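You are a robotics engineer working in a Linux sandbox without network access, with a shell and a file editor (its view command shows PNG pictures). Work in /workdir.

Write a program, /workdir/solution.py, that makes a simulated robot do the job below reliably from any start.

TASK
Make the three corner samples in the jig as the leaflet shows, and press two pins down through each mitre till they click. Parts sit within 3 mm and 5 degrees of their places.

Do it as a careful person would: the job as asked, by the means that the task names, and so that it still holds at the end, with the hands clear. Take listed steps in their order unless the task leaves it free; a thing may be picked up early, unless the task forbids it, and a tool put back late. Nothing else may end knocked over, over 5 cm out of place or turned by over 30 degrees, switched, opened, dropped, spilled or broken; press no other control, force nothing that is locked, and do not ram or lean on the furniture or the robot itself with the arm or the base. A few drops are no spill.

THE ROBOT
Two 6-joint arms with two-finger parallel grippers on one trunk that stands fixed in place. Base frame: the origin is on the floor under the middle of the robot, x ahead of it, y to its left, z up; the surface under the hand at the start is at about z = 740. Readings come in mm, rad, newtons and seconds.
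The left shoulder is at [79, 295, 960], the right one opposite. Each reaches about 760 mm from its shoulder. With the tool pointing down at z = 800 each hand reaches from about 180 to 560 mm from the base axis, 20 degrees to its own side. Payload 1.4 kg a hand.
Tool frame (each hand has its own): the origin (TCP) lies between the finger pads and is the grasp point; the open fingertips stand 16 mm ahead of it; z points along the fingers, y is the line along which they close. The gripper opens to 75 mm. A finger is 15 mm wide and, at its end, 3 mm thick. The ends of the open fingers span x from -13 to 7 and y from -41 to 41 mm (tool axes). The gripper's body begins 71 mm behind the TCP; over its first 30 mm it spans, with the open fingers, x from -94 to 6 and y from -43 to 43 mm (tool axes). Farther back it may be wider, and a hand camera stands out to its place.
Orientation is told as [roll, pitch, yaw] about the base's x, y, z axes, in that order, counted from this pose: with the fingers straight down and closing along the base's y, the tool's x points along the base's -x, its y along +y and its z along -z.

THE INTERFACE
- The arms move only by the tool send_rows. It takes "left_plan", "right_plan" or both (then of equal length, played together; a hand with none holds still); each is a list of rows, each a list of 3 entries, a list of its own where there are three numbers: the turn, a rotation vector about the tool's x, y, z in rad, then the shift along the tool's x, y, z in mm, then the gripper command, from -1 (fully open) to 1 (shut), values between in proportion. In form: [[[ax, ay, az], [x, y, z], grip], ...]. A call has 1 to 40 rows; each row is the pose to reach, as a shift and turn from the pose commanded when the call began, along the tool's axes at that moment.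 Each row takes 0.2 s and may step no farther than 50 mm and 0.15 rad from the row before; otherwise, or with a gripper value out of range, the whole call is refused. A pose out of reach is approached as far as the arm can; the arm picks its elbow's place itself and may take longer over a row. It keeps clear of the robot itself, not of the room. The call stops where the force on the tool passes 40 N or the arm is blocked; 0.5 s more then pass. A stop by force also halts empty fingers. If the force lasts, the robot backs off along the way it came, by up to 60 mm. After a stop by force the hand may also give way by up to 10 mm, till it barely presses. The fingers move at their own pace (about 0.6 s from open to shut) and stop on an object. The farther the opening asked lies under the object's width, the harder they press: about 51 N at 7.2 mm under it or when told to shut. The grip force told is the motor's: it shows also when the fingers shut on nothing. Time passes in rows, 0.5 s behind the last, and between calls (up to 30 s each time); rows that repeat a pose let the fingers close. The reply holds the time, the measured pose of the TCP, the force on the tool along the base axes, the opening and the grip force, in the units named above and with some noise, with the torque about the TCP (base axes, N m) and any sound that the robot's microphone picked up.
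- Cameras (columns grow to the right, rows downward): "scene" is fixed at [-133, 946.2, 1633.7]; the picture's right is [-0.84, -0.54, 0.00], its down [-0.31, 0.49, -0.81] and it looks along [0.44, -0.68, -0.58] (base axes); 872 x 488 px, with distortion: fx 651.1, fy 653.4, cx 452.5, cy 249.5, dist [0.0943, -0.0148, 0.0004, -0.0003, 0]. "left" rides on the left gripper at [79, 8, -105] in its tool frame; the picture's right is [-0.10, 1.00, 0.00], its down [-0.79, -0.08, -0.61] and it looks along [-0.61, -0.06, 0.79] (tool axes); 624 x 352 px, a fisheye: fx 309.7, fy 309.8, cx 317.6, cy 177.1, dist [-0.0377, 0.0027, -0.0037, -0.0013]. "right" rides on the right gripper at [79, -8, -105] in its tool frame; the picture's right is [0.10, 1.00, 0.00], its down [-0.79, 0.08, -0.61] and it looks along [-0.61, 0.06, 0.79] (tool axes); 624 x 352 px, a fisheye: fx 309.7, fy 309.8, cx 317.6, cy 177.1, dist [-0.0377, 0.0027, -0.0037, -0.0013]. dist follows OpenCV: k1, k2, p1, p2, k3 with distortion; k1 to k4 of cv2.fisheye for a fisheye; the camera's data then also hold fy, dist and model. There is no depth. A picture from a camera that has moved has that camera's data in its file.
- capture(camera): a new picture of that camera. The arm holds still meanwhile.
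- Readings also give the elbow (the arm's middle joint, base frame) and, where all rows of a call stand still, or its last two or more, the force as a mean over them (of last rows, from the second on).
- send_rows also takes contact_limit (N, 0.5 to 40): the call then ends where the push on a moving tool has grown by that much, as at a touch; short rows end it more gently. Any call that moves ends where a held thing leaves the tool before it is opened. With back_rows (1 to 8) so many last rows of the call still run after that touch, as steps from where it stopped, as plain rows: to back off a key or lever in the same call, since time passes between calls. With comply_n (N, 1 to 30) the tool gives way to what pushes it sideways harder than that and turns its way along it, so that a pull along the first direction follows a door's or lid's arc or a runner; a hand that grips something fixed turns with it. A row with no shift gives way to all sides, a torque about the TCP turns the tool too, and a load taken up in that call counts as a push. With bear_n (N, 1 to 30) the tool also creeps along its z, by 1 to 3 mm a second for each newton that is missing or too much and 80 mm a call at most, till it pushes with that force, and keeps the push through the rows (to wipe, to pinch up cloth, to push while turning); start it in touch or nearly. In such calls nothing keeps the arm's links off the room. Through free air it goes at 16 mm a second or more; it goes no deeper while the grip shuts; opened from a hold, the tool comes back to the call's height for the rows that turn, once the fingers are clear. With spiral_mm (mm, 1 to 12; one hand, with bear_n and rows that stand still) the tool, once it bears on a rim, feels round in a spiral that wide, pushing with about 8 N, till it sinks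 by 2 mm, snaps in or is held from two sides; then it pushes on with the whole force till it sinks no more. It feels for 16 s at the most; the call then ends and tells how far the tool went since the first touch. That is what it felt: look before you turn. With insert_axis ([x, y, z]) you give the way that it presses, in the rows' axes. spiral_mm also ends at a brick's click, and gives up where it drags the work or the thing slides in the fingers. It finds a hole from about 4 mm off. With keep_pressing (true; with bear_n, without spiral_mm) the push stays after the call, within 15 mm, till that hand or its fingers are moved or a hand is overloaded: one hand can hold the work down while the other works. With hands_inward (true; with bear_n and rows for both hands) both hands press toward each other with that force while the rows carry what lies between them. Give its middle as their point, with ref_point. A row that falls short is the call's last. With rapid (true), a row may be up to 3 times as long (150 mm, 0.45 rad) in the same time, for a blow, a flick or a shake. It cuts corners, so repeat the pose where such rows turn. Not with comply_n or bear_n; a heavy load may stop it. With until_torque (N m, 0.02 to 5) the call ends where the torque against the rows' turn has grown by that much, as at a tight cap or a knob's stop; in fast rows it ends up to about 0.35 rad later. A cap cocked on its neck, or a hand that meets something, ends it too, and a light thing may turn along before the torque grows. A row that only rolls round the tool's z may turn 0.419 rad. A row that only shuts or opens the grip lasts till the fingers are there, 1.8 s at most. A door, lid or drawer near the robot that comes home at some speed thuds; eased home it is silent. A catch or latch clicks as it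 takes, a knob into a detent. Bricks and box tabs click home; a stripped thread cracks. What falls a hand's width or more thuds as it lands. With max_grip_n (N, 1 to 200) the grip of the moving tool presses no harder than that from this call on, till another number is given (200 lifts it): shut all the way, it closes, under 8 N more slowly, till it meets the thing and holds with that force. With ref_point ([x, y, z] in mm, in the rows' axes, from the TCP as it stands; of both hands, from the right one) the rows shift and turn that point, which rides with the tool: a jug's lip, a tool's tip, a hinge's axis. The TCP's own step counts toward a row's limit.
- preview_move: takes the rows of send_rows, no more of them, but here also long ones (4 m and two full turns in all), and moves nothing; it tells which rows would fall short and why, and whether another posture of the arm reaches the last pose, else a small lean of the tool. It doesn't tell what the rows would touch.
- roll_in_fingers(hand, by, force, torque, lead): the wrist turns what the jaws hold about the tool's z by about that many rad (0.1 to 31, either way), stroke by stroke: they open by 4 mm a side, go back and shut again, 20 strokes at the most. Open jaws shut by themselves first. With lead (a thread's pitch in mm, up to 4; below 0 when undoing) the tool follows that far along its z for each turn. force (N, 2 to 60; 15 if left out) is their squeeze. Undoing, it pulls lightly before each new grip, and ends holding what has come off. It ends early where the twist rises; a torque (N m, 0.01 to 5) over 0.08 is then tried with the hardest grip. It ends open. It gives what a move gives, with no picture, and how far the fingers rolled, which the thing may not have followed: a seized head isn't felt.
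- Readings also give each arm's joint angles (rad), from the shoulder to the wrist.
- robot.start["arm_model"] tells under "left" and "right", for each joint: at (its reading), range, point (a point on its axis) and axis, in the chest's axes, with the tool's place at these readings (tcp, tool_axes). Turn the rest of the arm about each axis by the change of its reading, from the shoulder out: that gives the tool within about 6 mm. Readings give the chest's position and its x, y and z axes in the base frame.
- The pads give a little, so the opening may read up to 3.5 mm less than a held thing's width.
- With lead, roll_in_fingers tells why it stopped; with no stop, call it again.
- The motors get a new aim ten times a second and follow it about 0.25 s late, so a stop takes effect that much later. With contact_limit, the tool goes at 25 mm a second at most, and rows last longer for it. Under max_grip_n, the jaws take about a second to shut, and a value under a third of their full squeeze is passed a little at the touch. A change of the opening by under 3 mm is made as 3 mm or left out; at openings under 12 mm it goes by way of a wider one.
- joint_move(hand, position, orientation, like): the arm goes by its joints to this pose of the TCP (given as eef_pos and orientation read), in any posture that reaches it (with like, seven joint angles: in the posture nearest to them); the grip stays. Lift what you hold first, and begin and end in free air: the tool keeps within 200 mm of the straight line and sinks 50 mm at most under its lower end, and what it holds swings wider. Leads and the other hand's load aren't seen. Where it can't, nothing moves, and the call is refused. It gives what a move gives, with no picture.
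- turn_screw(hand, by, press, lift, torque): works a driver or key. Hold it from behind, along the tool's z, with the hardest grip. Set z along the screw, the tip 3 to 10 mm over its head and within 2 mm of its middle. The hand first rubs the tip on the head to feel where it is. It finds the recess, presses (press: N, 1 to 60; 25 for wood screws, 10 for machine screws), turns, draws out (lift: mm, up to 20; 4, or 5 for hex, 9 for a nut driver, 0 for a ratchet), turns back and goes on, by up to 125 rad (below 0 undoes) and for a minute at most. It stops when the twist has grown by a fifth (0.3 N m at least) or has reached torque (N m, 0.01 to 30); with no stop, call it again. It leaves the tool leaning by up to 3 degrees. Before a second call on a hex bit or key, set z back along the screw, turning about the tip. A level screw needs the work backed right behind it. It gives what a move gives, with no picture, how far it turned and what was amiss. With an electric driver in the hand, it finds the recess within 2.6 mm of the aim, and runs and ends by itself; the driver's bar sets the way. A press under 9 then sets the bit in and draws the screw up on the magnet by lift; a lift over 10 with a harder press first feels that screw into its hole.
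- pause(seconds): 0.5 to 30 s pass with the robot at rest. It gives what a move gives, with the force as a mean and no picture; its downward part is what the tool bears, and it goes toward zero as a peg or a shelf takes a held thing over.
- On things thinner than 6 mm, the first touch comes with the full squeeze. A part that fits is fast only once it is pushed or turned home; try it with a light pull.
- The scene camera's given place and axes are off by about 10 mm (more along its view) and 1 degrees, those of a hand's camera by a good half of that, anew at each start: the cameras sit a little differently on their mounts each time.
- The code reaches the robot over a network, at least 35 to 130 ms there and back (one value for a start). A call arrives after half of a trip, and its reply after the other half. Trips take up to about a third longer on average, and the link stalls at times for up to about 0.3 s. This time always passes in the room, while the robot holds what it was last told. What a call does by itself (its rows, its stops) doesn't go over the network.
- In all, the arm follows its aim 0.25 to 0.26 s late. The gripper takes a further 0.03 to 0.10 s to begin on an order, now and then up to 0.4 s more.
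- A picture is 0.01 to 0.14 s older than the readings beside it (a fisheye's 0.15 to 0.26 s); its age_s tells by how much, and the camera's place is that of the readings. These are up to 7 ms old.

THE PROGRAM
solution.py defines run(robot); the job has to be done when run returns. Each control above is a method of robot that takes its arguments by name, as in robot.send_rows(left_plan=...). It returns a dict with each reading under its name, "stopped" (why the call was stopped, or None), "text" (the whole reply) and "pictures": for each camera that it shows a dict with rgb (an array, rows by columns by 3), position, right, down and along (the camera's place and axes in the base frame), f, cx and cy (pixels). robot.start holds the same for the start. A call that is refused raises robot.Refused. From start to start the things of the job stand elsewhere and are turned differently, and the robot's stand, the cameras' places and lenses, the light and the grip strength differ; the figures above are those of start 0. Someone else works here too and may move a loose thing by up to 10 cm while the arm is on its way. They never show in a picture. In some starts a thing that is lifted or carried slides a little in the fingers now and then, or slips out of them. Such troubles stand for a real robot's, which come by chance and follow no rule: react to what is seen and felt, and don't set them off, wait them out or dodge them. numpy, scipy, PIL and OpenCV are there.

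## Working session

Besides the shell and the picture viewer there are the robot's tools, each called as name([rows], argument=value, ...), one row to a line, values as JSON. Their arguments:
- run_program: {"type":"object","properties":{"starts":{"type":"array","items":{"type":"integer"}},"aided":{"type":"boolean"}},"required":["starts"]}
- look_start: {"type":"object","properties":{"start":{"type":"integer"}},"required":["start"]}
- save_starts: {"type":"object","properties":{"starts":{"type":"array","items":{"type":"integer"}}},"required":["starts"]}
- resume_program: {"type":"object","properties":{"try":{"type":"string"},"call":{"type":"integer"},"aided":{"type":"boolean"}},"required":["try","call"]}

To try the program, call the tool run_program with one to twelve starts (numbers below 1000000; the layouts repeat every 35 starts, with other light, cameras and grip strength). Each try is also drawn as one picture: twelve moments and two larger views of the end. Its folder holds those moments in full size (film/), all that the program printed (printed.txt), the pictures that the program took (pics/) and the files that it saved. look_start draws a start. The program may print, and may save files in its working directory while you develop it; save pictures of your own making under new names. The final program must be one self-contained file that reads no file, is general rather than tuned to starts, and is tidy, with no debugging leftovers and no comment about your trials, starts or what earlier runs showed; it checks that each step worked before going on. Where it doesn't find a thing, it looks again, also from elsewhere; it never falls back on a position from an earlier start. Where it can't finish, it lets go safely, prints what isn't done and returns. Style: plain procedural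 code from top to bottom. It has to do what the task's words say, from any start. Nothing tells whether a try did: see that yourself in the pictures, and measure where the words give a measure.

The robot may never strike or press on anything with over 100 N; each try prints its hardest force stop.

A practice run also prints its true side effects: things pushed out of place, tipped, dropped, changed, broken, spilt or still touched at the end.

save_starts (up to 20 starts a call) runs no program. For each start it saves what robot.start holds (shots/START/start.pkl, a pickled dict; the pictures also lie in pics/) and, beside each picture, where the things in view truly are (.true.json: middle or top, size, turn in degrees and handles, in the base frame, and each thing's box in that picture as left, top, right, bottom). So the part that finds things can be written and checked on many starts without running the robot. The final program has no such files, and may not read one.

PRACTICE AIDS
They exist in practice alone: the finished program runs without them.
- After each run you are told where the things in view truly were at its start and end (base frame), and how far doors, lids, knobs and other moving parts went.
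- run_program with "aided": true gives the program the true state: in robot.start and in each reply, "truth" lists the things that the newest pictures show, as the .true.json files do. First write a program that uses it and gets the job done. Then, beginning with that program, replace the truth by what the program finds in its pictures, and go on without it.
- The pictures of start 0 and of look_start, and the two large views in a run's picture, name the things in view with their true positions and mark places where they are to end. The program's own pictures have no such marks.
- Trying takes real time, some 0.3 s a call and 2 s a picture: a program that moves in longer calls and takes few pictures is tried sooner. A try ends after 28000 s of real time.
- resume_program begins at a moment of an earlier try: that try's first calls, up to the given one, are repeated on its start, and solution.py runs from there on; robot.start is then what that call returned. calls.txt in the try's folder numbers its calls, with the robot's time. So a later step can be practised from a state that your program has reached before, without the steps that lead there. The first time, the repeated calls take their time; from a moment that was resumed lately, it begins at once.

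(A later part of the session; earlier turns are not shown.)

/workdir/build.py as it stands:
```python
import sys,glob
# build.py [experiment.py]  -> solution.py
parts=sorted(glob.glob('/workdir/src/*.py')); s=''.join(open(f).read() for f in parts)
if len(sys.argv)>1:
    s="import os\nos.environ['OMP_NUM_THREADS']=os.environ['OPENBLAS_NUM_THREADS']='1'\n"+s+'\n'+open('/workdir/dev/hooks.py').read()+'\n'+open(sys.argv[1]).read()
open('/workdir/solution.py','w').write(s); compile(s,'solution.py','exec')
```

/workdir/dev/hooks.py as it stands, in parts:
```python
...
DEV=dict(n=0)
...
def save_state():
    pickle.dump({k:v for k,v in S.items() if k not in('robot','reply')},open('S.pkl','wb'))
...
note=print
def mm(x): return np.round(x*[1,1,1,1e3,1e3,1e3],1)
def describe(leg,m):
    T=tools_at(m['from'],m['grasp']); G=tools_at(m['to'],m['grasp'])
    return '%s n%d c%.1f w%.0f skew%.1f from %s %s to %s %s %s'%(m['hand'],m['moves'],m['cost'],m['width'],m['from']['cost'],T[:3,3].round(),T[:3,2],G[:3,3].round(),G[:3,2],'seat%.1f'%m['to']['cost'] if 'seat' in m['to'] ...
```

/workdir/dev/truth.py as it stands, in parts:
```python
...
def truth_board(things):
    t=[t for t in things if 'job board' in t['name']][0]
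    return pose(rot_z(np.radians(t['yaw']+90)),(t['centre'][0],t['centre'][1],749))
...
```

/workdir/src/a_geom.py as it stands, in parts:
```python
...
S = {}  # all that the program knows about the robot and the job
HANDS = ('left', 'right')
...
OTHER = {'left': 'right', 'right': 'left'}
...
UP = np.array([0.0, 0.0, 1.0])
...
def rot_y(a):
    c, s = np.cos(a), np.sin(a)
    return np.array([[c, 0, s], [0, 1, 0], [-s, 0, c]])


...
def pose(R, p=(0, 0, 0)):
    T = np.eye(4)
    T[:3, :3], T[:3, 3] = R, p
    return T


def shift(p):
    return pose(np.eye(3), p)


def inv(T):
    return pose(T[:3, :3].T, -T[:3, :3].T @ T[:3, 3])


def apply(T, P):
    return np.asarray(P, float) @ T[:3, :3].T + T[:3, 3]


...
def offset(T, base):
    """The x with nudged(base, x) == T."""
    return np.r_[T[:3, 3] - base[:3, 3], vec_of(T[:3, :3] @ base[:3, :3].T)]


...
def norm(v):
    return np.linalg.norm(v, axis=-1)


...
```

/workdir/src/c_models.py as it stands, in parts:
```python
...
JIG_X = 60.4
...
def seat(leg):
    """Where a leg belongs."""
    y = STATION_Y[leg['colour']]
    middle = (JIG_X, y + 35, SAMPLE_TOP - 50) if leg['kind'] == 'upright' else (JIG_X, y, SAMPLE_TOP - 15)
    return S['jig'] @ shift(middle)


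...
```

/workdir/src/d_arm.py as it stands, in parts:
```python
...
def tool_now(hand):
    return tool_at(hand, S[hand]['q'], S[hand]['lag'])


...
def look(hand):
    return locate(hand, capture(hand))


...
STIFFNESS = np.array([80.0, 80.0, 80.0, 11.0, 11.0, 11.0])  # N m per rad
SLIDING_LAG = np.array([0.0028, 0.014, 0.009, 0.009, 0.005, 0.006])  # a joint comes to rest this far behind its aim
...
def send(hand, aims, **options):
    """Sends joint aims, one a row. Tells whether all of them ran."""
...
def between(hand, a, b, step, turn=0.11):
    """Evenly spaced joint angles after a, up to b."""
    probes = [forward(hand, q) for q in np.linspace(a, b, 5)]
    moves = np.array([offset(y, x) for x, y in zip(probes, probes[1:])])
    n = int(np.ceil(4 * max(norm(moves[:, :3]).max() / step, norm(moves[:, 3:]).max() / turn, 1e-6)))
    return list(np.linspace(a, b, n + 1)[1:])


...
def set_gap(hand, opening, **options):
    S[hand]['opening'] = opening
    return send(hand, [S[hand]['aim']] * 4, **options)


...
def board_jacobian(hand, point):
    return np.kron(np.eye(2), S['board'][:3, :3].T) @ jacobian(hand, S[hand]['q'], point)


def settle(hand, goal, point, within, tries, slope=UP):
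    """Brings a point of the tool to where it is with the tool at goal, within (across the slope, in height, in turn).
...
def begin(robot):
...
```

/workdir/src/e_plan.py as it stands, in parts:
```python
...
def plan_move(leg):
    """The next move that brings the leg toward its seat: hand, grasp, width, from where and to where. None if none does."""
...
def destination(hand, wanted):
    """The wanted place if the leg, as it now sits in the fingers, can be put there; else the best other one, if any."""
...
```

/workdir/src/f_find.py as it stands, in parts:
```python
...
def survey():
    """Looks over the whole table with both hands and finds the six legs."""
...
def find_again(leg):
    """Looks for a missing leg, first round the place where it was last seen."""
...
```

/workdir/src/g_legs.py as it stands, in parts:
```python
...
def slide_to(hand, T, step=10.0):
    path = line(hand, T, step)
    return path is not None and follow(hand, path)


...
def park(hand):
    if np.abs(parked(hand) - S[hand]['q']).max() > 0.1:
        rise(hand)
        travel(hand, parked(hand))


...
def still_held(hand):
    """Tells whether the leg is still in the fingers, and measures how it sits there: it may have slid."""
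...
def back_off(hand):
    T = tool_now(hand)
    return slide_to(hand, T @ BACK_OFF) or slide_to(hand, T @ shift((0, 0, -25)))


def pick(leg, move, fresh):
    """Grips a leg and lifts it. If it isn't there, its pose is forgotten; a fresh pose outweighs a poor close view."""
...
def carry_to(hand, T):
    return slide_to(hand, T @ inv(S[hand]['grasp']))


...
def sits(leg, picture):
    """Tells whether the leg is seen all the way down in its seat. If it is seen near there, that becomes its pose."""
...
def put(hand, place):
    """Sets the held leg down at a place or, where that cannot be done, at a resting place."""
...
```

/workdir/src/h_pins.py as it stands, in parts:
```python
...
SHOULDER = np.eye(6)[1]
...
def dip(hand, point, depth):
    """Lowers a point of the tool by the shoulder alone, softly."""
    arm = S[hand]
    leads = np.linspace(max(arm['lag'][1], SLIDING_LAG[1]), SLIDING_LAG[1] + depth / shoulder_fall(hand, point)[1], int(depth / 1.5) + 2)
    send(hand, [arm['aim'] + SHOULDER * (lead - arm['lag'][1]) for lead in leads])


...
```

```bash
cd /workdir && cat > exp/e11.py <<'EOF'
def tru(leg_pos,hand,name='sample leg'):
    look(hand); B=DEV['B']; t=min([t for t in DEV['truth'] if name in t['name']],key=lambda t:norm(apply(B,t['centre'])-leg_pos))
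    j=[u for u in DEV['truth'] if 'jig' in u['name']]
    return 'pic%d true %s yaw%d tilt%d jig %s'%(DEV['n'],apply(B,t['centre']).round(),t['yaw']+90,t['tilt'],[(apply(B,u['centre']).round().tolist(),u['tilt']) for u in j if u['tilt'] or norm(apply(B,u['centre'])[:2]-(60,0))>.5])
def held(hand): return tool_now(hand)@S[hand]['grasp']
def leading(hand,point,force):
    return board_jacobian(hand,point)[:3].T@force/1000/STIFFNESS*1.13
def shake(hand,point,down,side,bias=0):
    arm=S[hand]; q=arm['q']; sink=np.linalg.solve(board_jacobian(hand,point),[0,0,-1,0,0,0])
    base=q+leading(hand,point,[bias,0,-down])+SLIDING_LAG*np.sign(sink)*(np.abs(sink)>0.0007)*[0,1,1,0,0,0]
    aims=[base]+[base+leading(hand,point,[-side*np.cos(a),side*np.sin(a),0]) for a in np.arange(9)*np.pi/4]+[base]
    send(hand,[x for a,b in zip([arm['aim']]+aims,aims) for x in between(hand,a,b,45,0.14)])
def tap(hand,point):
    arm=S[hand]; send(hand,[arm['q']-SHOULDER*(SLIDING_LAG[1]+0.002)]*2); dip(hand,point,6)
def trials(hand,place):
    arm=S[hand]; S0=seat(arm['holds']); foot=apply(arm['grasp'],(0,0,-50))
    for k,(dx,dy) in enumerate([(0,0),(0,0),(1.5,0),(1.5,0),(-1.5,0),(-1.5,0),(0,1.5),(0,1.5),(2.6,0),(2.6,0),(-2.6,0),(-2.6,0)]):
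        above=shift((dx,0.5+dy,49))@S0
        carry_to(hand,above); settle(hand,above@inv(arm['grasp']),foot,(0.8,1.5,0.015),6)
        carry_to(hand,shift((dx,dy,36))@S0); z=lambda: apply(tool_now(hand),foot)-S0[:3,3]+(0,0,50)
        out=['%.1f'%z()[2]]; first=z(),arm['force']
        for r in (['t','t','t',1.5,1.5,2.5,2.5] if k%2 else [1.5,1.5,2.5,2.5,'t','t','t']):
            if z()[2]<39.3: break
            tap(hand,foot) if r=='t' else shake(hand,foot,1.5,r)
            out.append('%s:%.1f'%(r,z()[2]))
        note('  trial',dx,dy,first[0][:2],first[1],' '.join(out),z()[:2],tru(S0[:3,3],hand) if z()[2]>=39.3 or k==0 else '')
        send(hand,[arm['q']]); carry_to(hand,shift(12*UP)@held(hand))
def put2(hand,place,first):
    arm,leg=S[hand],S[hand]['holds']; S0=seat(leg)
    for k,step in enumerate(place['way'][::-1]):
        (slide_to if k else move_to)(hand,shift(step)@place['pose']@inv(arm['grasp']))
        if not still_held(hand): return
    if first: trials(hand,place)
    up=leg['kind']=='upright'; foot=apply(arm['grasp'],(0,0,-50 if up else -9))
    top=place['pose'][2,3]-S0[2,3]; above=shift((0,0.5,(49 if up else 14)-top))@place['pose']
    carry_to(hand,above); settle(hand,above@inv(arm['grasp']),foot,(0.6,1.5,0.015),8)
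    note('  above',mm(offset(held(hand),above)),'lift %.1f'%top)
    goal=36 if up else top-1
    carry_to(hand,shift((goal-top)*UP)@place['pose'])
    note('  down',mm(offset(held(hand),S0)),arm['force'],tru(S0[:3,3],hand))
    for side in (1.5,1.5,2.5,2.5):
        if held(hand)[2,3]-S0[2,3]<(39.3 if up else top+1.5) and not (side==1.5 and place.get('tilt',0)>0.1): break
        shake(hand,foot,1.5,side); note('  shake',side,mm(offset(held(hand),S0)),arm['force'],tru(S0[:3,3],hand))
    if up: carry_to(hand,place['pose']); note('  deep',mm(offset(held(hand),S0)),arm['force'])
    send(hand,[arm['q']]); leg['pose']=held(hand); arm['holds']=None
    set_gap(hand,arm['width']+9); note('  open',tru(S0[:3,3],hand))
    if place.get('tilt',0)>0.06:
        T=tool_now(hand); s=-np.sign(T[0,1]); tip=np.array([0.3,s*arm['gap']/2,16]); p=apply(T,tip)
        for k,(x,z) in enumerate(((-9.5,109),(-7.5,110))):
            for more in np.radians([0,2,4,6,8,10]):
                G=pose(rot_y(-more)@T[:3,:3],(JIG_X+x,p[1],z))@shift(-tip)
                if slide_to(hand,G,3): break
            note('  nudge',p-(JIG_X,0,0),apply(tool_now(hand),tip)-(JIG_X,0,0),more,tru(S0[:3,3],hand))
    back_off(hand); note('  off',tru(S0[:3,3],hand)); sits(leg,look(hand)); leg['pose']=S0; leg['seated']=True
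def run(robot):
    DEV['v']=0; begin(robot); th=list(robot.start['truth']); DEV['B']=inv(truth_board(th)); survey(); first=True
    for leg in S['legs']:
        for _ in range(3):
            if leg['pose'] is None: find_again(leg)
            m=leg['pose'] is not None and plan_move(leg)
            note(leg['kind'],leg['colour'],'t %.0f'%S['reply']['clock'],m and describe(leg,m))
            if not m: break
            park(OTHER[m['hand']])
            if not pick(leg,m,False): continue
            if 'seat' in m['to']:
                put2(m['hand'],destination(m['hand'],m['to']),first); first=False
                if leg['seated']: break
            else: put(m['hand'],m['to'])
    for h in HANDS: park(h)
    save_state()
EOF
python build.py exp/e11.py
```

```text
(no output)
```

run_program(starts=[105,111,116,119], aided=true)

```text
start 105: the program crashed; ended at 0 s after 0 calls; force stops 0; side effects: none; picture: runs/023_start105/film.png
truly, at the start (base frame, mm): upright sample leg middle [332.0, 398.0, 799.0], turned -60.0 degrees; lying sample leg middle [460.0, -175.0, 764.0], turned 11.0 degrees; upright sample leg middle [382.0, 197.0, 799.0], turned -26.0 degrees; lying sample leg middle [555.0, -337.0, 764.0], turned 20.0 degrees; upright sample leg middle [633.0, 329.0, 799.0], turned -51.0 degrees; lying sample leg middle [343.0, -95.0, 764.0], turned -7.0 degrees; corner sample job board middle [480.0, 68.0, 757.0], turned -90.0 degrees; pinning jig middle [540.0, 68.0, 798.0], turned -90.0 degrees
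truly, at the end (base frame, mm): upright sample leg middle [332.0, 398.0, 799.0], turned -60.0 degrees; lying sample leg middle [460.0, -175.0, 764.0], turned 11.0 degrees; upright sample leg middle [382.0, 197.0, 799.0], turned -26.0 degrees; lying sample leg middle [555.0, -337.0, 764.0], turned 20.0 degrees; upright sample leg middle [633.0, 329.0, 799.0], turned -51.0 degrees; lying sample leg middle [343.0, -95.0, 764.0], turned -7.0 degrees; corner sample job board middle [480.0, 68.0, 757.0], turned -90.0 degrees; pinning jig middle [540.0, 68.0, 798.0], turned -90.0 degrees
Traceback (most recent call last):
  File "solution.py", line 1910, in run
    DEV['v']=0; begin(robot); th=list(robot.start['truth']); DEV['B']=inv(truth_board(th)); survey(); first=True
                                                                          ^^^^^^^^^^^
NameError: name 'truth_board' is not defined

start 111: the program crashed; ended at 0 s after 0 calls; force stops 0; side effects: none; picture: runs/023_start111/film.png
truly, at the start (base frame, mm): upright sample leg middle [468.0, 328.0, 799.0], turned -123.0 degrees; lying sample leg middle [390.0, -160.0, 764.0], turned -5.0 degrees; upright sample leg middle [691.0, 377.0, 799.0], turned 160.0 degrees; lying sample leg middle [436.0, 47.0, 764.0], turned 88.0 degrees; upright sample leg middle [454.0, 403.0, 799.0], turned 126.0 degrees; lying sample leg middle [367.0, -81.0, 764.0], turned 50.0 degrees; corner sample job board middle [530.0, 18.0, 757.0], turned -90.0 degrees; pinning jig middle [590.0, 18.0, 798.0], turned -90.0 degrees
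truly, at the end (base frame, mm): upright sample leg middle [468.0, 328.0, 799.0], turned -123.0 degrees; lying sample leg middle [390.0, -160.0, 764.0], turned -5.0 degrees; upright sample leg middle [691.0, 377.0, 799.0], turned 160.0 degrees; lying sample leg middle [436.0, 47.0, 764.0], turned 88.0 degrees; upright sample leg middle [454.0, 403.0, 799.0], turned 126.0 degrees; lying sample leg middle [367.0, -81.0, 764.0], turned 50.0 degrees; corner sample job board middle [530.0, 18.0, 757.0], turned -90.0 degrees; pinning jig middle [590.0, 18.0, 798.0], turned -90.0 degrees
Traceback (most recent call last):
  File "solution.py", line 1910, in run
    DEV['v']=0; begin(robot); th=list(robot.start['truth']); DEV['B']=inv(truth_board(th)); survey(); first=True
                                                                          ^^^^^^^^^^^
NameError: name 'truth_board' is not defined

start 116: the program crashed; ended at 0 s after 0 calls; force stops 0; side effects: none; picture: runs/023_start116/film.png
truly, at the start (base frame, mm): upright sample leg middle [463.0, 343.0, 799.0], turned 99.0 degrees; lying sample leg middle [695.0, -407.0, 764.0], turned 126.0 degrees; upright sample leg middle [681.0, 368.0, 799.0], turned -108.0 degrees; lying sample leg middle [408.0, -239.0, 764.0], turned -95.0 degrees; upright sample leg middle [398.0, 196.0, 799.0], turned 106.0 degrees; lying sample leg middle [406.0, -97.0, 764.0], turned 79.0 degrees; corner sample job board middle [530.0, -32.0, 757.0], turned -90.0 degrees; pinning jig middle [590.0, -32.0, 798.0], turned -90.0 degrees; keepsake button middle [383.0, 488.0, 750.0], turned -90.0 degrees
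truly, at the end (base frame, mm): upright sample leg middle [463.0, 343.0, 799.0], turned 99.0 degrees; lying sample leg middle [695.0, -407.0, 764.0], turned 126.0 degrees; upright sample leg middle [681.0, 368.0, 799.0], turned -108.0 degrees; lying sample leg middle [408.0, -239.0, 764.0], turned -95.0 degrees; upright sample leg middle [398.0, 196.0, 799.0], turned 106.0 degrees; lying sample leg middle [406.0, -97.0, 764.0], turned 79.0 degrees; corner sample job board middle [530.0, -32.0, 757.0], turned -90.0 degrees; pinning jig middle [590.0, -32.0, 798.0], turned -90.0 degrees; keepsake button middle [383.0, 488.0, 750.0], turned -90.0 degrees
Traceback (most recent call last):
  File "solution.py", line 1910, in run
    DEV['v']=0; begin(robot); th=list(robot.start['truth']); DEV['B']=inv(truth_board(th)); survey(); first=True
                                                                          ^^^^^^^^^^^
NameError: name 'truth_board' is not defined

start 119: the program crashed; ended at 0 s after 0 calls; force stops 0; side effects: none; picture: runs/023_start119/film.png
truly, at the start (base frame, mm): upright sample leg middle [527.0, 347.0, 799.0], turned 3.0 degrees; lying sample leg middle [467.0, 84.0, 764.0], turned 57.0 degrees; upright sample leg middle [730.0, 469.0, 799.0], turned -141.0 degrees; lying sample leg middle [534.0, -309.0, 764.0], turned 88.0 degrees; upright sample leg middle [581.0, 398.0, 799.0], turned 38.0 degrees; lying sample leg middle [509.0, -130.0, 764.0], turned -89.0 degrees; corner sample job board middle [580.0, 68.0, 757.0], turned -90.0 degrees; pinning jig middle [640.0, 68.0, 798.0], turned -90.0 degrees
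truly, at the end (base frame, mm): upright sample leg middle [527.0, 347.0, 799.0], turned 3.0 degrees; lying sample leg middle [467.0, 84.0, 764.0], turned 57.0 degrees; upright sample leg middle [730.0, 469.0, 799.0], turned -141.0 degrees; lying sample leg middle [534.0, -309.0, 764.0], turned 88.0 degrees; upright sample leg middle [581.0, 398.0, 799.0], turned 38.0 degrees; lying sample leg middle [509.0, -130.0, 764.0], turned -89.0 degrees; corner sample job board middle [580.0, 68.0, 757.0], turned -90.0 degrees; pinning jig middle [640.0, 68.0, 798.0], turned -90.0 degrees
Traceback (most recent call last):
  File "solution.py", line 1910, in run
    DEV['v']=0; begin(robot); th=list(robot.start['truth']); DEV['B']=inv(truth_board(th)); survey(); first=True
                                                                          ^^^^^^^^^^^
NameError: name 'truth_board' is not defined
```

```bash
cd /workdir; wc -l src/*.py dev/*.py exp/e11.py build.py; cat exp/e11.py; cat build.py; cat dev/hooks.py; cat dev/truth.py
```

```text
   166 src/a_geom.py
   209 src/b_vision.py
   106 src/c_models.py
   329 src/d_arm.py
   259 src/e_plan.py
   290 src/f_find.py
   206 src/g_legs.py
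   251 src/h_pins.py
    40 dev/ex.py
    34 dev/hooks.py
    43 dev/kin.py
    77 dev/mdl.py
    32 dev/off.py
     3 dev/sub.py
    21 dev/truth.py
   136 dev/vis.py
    70 exp/e11.py
     6 build.py
  2278 total
def tru(leg_pos,hand,name='sample leg'):
    look(hand); B=DEV['B']; t=min([t for t in DEV['truth'] if name in t['name']],key=lambda t:norm(apply(B,t['centre'])-leg_pos))
    j=[u for u in DEV['truth'] if 'jig' in u['name']]
    return 'pic%d true %s yaw%d tilt%d jig %s'%(DEV['n'],apply(B,t['centre']).round(),t['yaw']+90,t['tilt'],[(apply(B,u['centre']).round().tolist(),u['tilt']) for u in j if u['tilt'] or norm(apply(B,u['centre'])[:2]-(60,0))>.5])
def held(hand): return tool_now(hand)@S[hand]['grasp']
def leading(hand,point,force):
    return board_jacobian(hand,point)[:3].T@force/1000/STIFFNESS*1.13
def shake(hand,point,down,side,bias=0):
    arm=S[hand]; q=arm['q']; sink=np.linalg.solve(board_jacobian(hand,point),[0,0,-1,0,0,0])
    base=q+leading(hand,point,[bias,0,-down])+SLIDING_LAG*np.sign(sink)*(np.abs(sink)>0.0007)*[0,1,1,0,0,0]
    aims=[base]+[base+leading(hand,point,[-side*np.cos(a),side*np.sin(a),0]) for a in np.arange(9)*np.pi/4]+[base]
    send(hand,[x for a,b in zip([arm['aim']]+aims,aims) for x in between(hand,a,b,45,0.14)])
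def tap(hand,point):
    arm=S[hand]; send(hand,[arm['q']-SHOULDER*(SLIDING_LAG[1]+0.002)]*2); dip(hand,point,6)
def trials(hand,place):
    arm=S[hand]; S0=seat(arm['holds']); foot=apply(arm['grasp'],(0,0,-50))
    for k,(dx,dy) in enumerate([(0,0),(0,0),(1.5,0),(1.5,0),(-1.5,0),(-1.5,0),(0,1.5),(0,1.5),(2.6,0),(2.6,0),(-2.6,0),(-2.6,0)]):
        above=shift((dx,0.5+dy,49))@S0
        carry_to(hand,above); settle(hand,above@inv(arm['grasp']),foot,(0.8,1.5,0.015),6)
        carry_to(hand,shift((dx,dy,36))@S0); z=lambda: apply(tool_now(hand),foot)-S0[:3,3]+(0,0,50)
        out=['%.1f'%z()[2]]; first=z(),arm['force']
        for r in (['t','t','t',1.5,1.5,2.5,2.5] if k%2 else [1.5,1.5,2.5,2.5,'t','t','t']):
            if z()[2]<39.3: break
            tap(hand,foot) if r=='t' else shake(hand,foot,1.5,r)
            out.append('%s:%.1f'%(r,z()[2]))
        note('  trial',dx,dy,first[0][:2],first[1],' '.join(out),z()[:2],tru(S0[:3,3],hand) if z()[2]>=39.3 or k==0 else '')
        send(hand,[arm['q']]); carry_to(hand,shift(12*UP)@held(hand))
def put2(hand,place,first):
    arm,leg=S[hand],S[hand]['holds']; S0=seat(leg)
    for k,step in enumerate(place['way'][::-1]):
        (slide_to if k else move_to)(hand,shift(step)@place['pose']@inv(arm['grasp']))
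        if not still_held(hand): return
    if first: trials(hand,place)
    up=leg['kind']=='upright'; foot=apply(arm['grasp'],(0,0,-50 if up else -9))
    top=place['pose'][2,3]-S0[2,3]; above=shift((0,0.5,(49 if up else 14)-top))@place['pose']
    carry_to(hand,above); settle(hand,above@inv(arm['grasp']),foot,(0.6,1.5,0.015),8)
    note('  above',mm(offset(held(hand),above)),'lift %.1f'%top)
    goal=36 if up else top-1
    carry_to(hand,shift((goal-top)*UP)@place['pose'])
    note('  down',mm(offset(held(hand),S0)),arm['force'],tru(S0[:3,3],hand))
    for side in (1.5,1.5,2.5,2.5):
        if held(hand)[2,3]-S0[2,3]<(39.3 if up else top+1.5) and not (side==1.5 and place.get('tilt',0)>0.1): break
        shake(hand,foot,1.5,side); note('  shake',side,mm(offset(held(hand),S0)),arm['force'],tru(S0[:3,3],hand))
    if up: carry_to(hand,place['pose']); note('  deep',mm(offset(held(hand),S0)),arm['force'])
    send(hand,[arm['q']]); leg['pose']=held(hand); arm['holds']=None
    set_gap(hand,arm['width']+9); note('  open',tru(S0[:3,3],hand))
    if place.get('tilt',0)>0.06:
        T=tool_now(hand); s=-np.sign(T[0,1]); tip=np.array([0.3,s*arm['gap']/2,16]); p=apply(T,tip)
        for k,(x,z) in enumerate(((-9.5,109),(-7.5,110))):
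            for more in np.radians([0,2,4,6,8,10]):
                G=pose(rot_y(-more)@T[:3,:3],(JIG_X+x,p[1],z))@shift(-tip)
                if slide_to(hand,G,3): break
            note('  nudge',p-(JIG_X,0,0),apply(tool_now(hand),tip)-(JIG_X,0,0),more,tru(S0[:3,3],hand))
    back_off(hand); note('  off',tru(S0[:3,3],hand)); sits(leg,look(hand)); leg['pose']=S0; leg['seated']=True
def run(robot):
    DEV['v']=0; begin(robot); th=list(robot.start['truth']); DEV['B']=inv(truth_board(th)); survey(); first=True
    for leg in S['legs']:
        for _ in range(3):
            if leg['pose'] is None: find_again(leg)
            m=leg['pose'] is not None and plan_move(leg)
            note(leg['kind'],leg['colour'],'t %.0f'%S['reply']['clock'],m and describe(leg,m))
            if not m: break
            park(OTHER[m['hand']])
            if not pick(leg,m,False): continue
            if 'seat' in m['to']:
                put2(m['hand'],destination(m['hand'],m['to']),first); first=False
                if leg['seated']: break
            else: put(m['hand'],m['to'])
    for h in HANDS: park(h)
    save_state()
import sys,glob
# build.py [experiment.py]  -> solution.py
parts=sorted(glob.glob('/workdir/src/*.py')); s=''.join(open(f).read() for f in parts)
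if len(sys.argv)>1:
    s="import os\nos.environ['OMP_NUM_THREADS']=os.environ['OPENBLAS_NUM_THREADS']='1'\n"+s+'\n'+open('/workdir/dev/hooks.py').read()+'\n'+open(sys.argv[1]).read()
open('/workdir/solution.py','w').write(s); compile(s,'solution.py','exec')
import pickle,time,sys
cv2.setNumThreads(1)
np.set_printoptions(precision=2,suppress=True,linewidth=200)
DEV=dict(n=0)
_locate=locate
def locate(hand,picture):
    t=time.process_time(); e=tool_now(hand); p=_locate(hand,picture); DEV['n']+=1; x=offset(p['tool'],e)
    d={k:v for k,v in p.items() if k not in('soft','own')}; a=S[hand]
    pickle.dump(dict(pic=d,hand=hand,tag=DEV.get('tag',''),gap=a['gap'],mount=a['mount'],q=a['q'],holds=a['holds'] and (a['holds'].get('kind'),a['holds'].get('colour')),grasp=a.get('grasp'),board=S['board'],jig=S['jig'],
        legs=[(l['kind'],l['colour'],l['pose']) for l in S['legs']],truth=DEV.get('truth')),open('c%03d.pkl'%DEV['n'],'wb'))
    if DEV.get('v',1): print('  pic',DEV['n'],hand[0],'%.2f %d'%(p['fit']['score'],p['fit']['due']),x[:3],x[3:]*1e3,'%.1fs'%(time.process_time()-t))
    return p
def capture(camera):
    r=S['robot'].capture(camera=camera); DEV['truth']=r.get('truth'); return prepared(r['pictures'][camera])
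def deg(T): return Rotation.from_matrix(T[:3,:3]).as_euler('xyz',degrees=True)
def go(hand,T,step=35):
    q=joints_for(hand,T); ok=follow(hand,between(hand,S[hand]['q'],q,step))
    if not ok: print('GO',S['reply']['stopped'],S['reply']['text'][:200])
def extra(): return ' | '.join(l for l in S['reply']['text'].split('\n') if not l.startswith(('left_','right_','chest','clock','left joints','right joints')))
_print=print
def print(*a,**k):
    with open('log.txt','a') as f: _print(*a,**k,file=f)
def resumed(robot,path):
    S.clear(); S.update(pickle.load(open('/workdir/runs/'+path+'/S.pkl','rb'))); S['robot']=robot; S['reply']=robot.start; build_models()
    for l in S['legs']: l['body']=S['leg body'][l['kind'],l['colour']]
def save_state():
    pickle.dump({k:v for k,v in S.items() if k not in('robot','reply')},open('S.pkl','wb'))
def pin_truth():
    return [(t['centre'],t['tilt']) for t in DEV['truth'] or [] if t['name']=='corner pin']
note=print
def mm(x): return np.round(x*[1,1,1,1e3,1e3,1e3],1)
def describe(leg,m):
    T=tools_at(m['from'],m['grasp']); G=tools_at(m['to'],m['grasp'])
    return '%s n%d c%.1f w%.0f skew%.1f from %s %s to %s %s %s'%(m['hand'],m['moves'],m['cost'],m['width'],m['from']['cost'],T[:3,3].round(),T[:3,2],G[:3,3].round(),G[:3,2],'seat%.1f'%m['to']['cost'] if 'seat' in m['to'] else 'rest')
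import json,pickle
def truth_legs(things,board):
    """leg dicts from a truth list (colours by order, fallen legs guessed)"""
    legs=[]; n={'upright':0,'lying':0}
    for t in things:
        if 'sample leg' not in t['name']: continue
        kind=t['name'].split()[0]; colour=('black','grey','red')[n[kind]%3]; n[kind]+=1
        R=rot_z(np.radians(t['yaw']+90))
        if t['tilt']>5: R=R@rot_y(np.radians(t['tilt']))
        T=inv(board)@pose(R,t['centre'])
        legs.append({'kind':kind,'colour':colour,'body':S['leg body'][kind,colour],'pose':T})
    return legs
def truth_board(things):
    t=[t for t in things if 'job board' in t['name']][0]
    return pose(rot_z(np.radians(t['yaw']+90)),(t['centre'][0],t['centre'][1],749))
def all_truth(s):
    out=json.load(open(f'/workdir/shots/{s}/pics/000_scene.true.json'))['things']
    for c in ('left','right'):
        for t in json.load(open(f'/workdir/shots/{s}/pics/000_{c}.true.json'))['things']:
            if not any(u['name']==t['name'] and u['centre']==t['centre'] for u in out): out.append(t)
    return out
```

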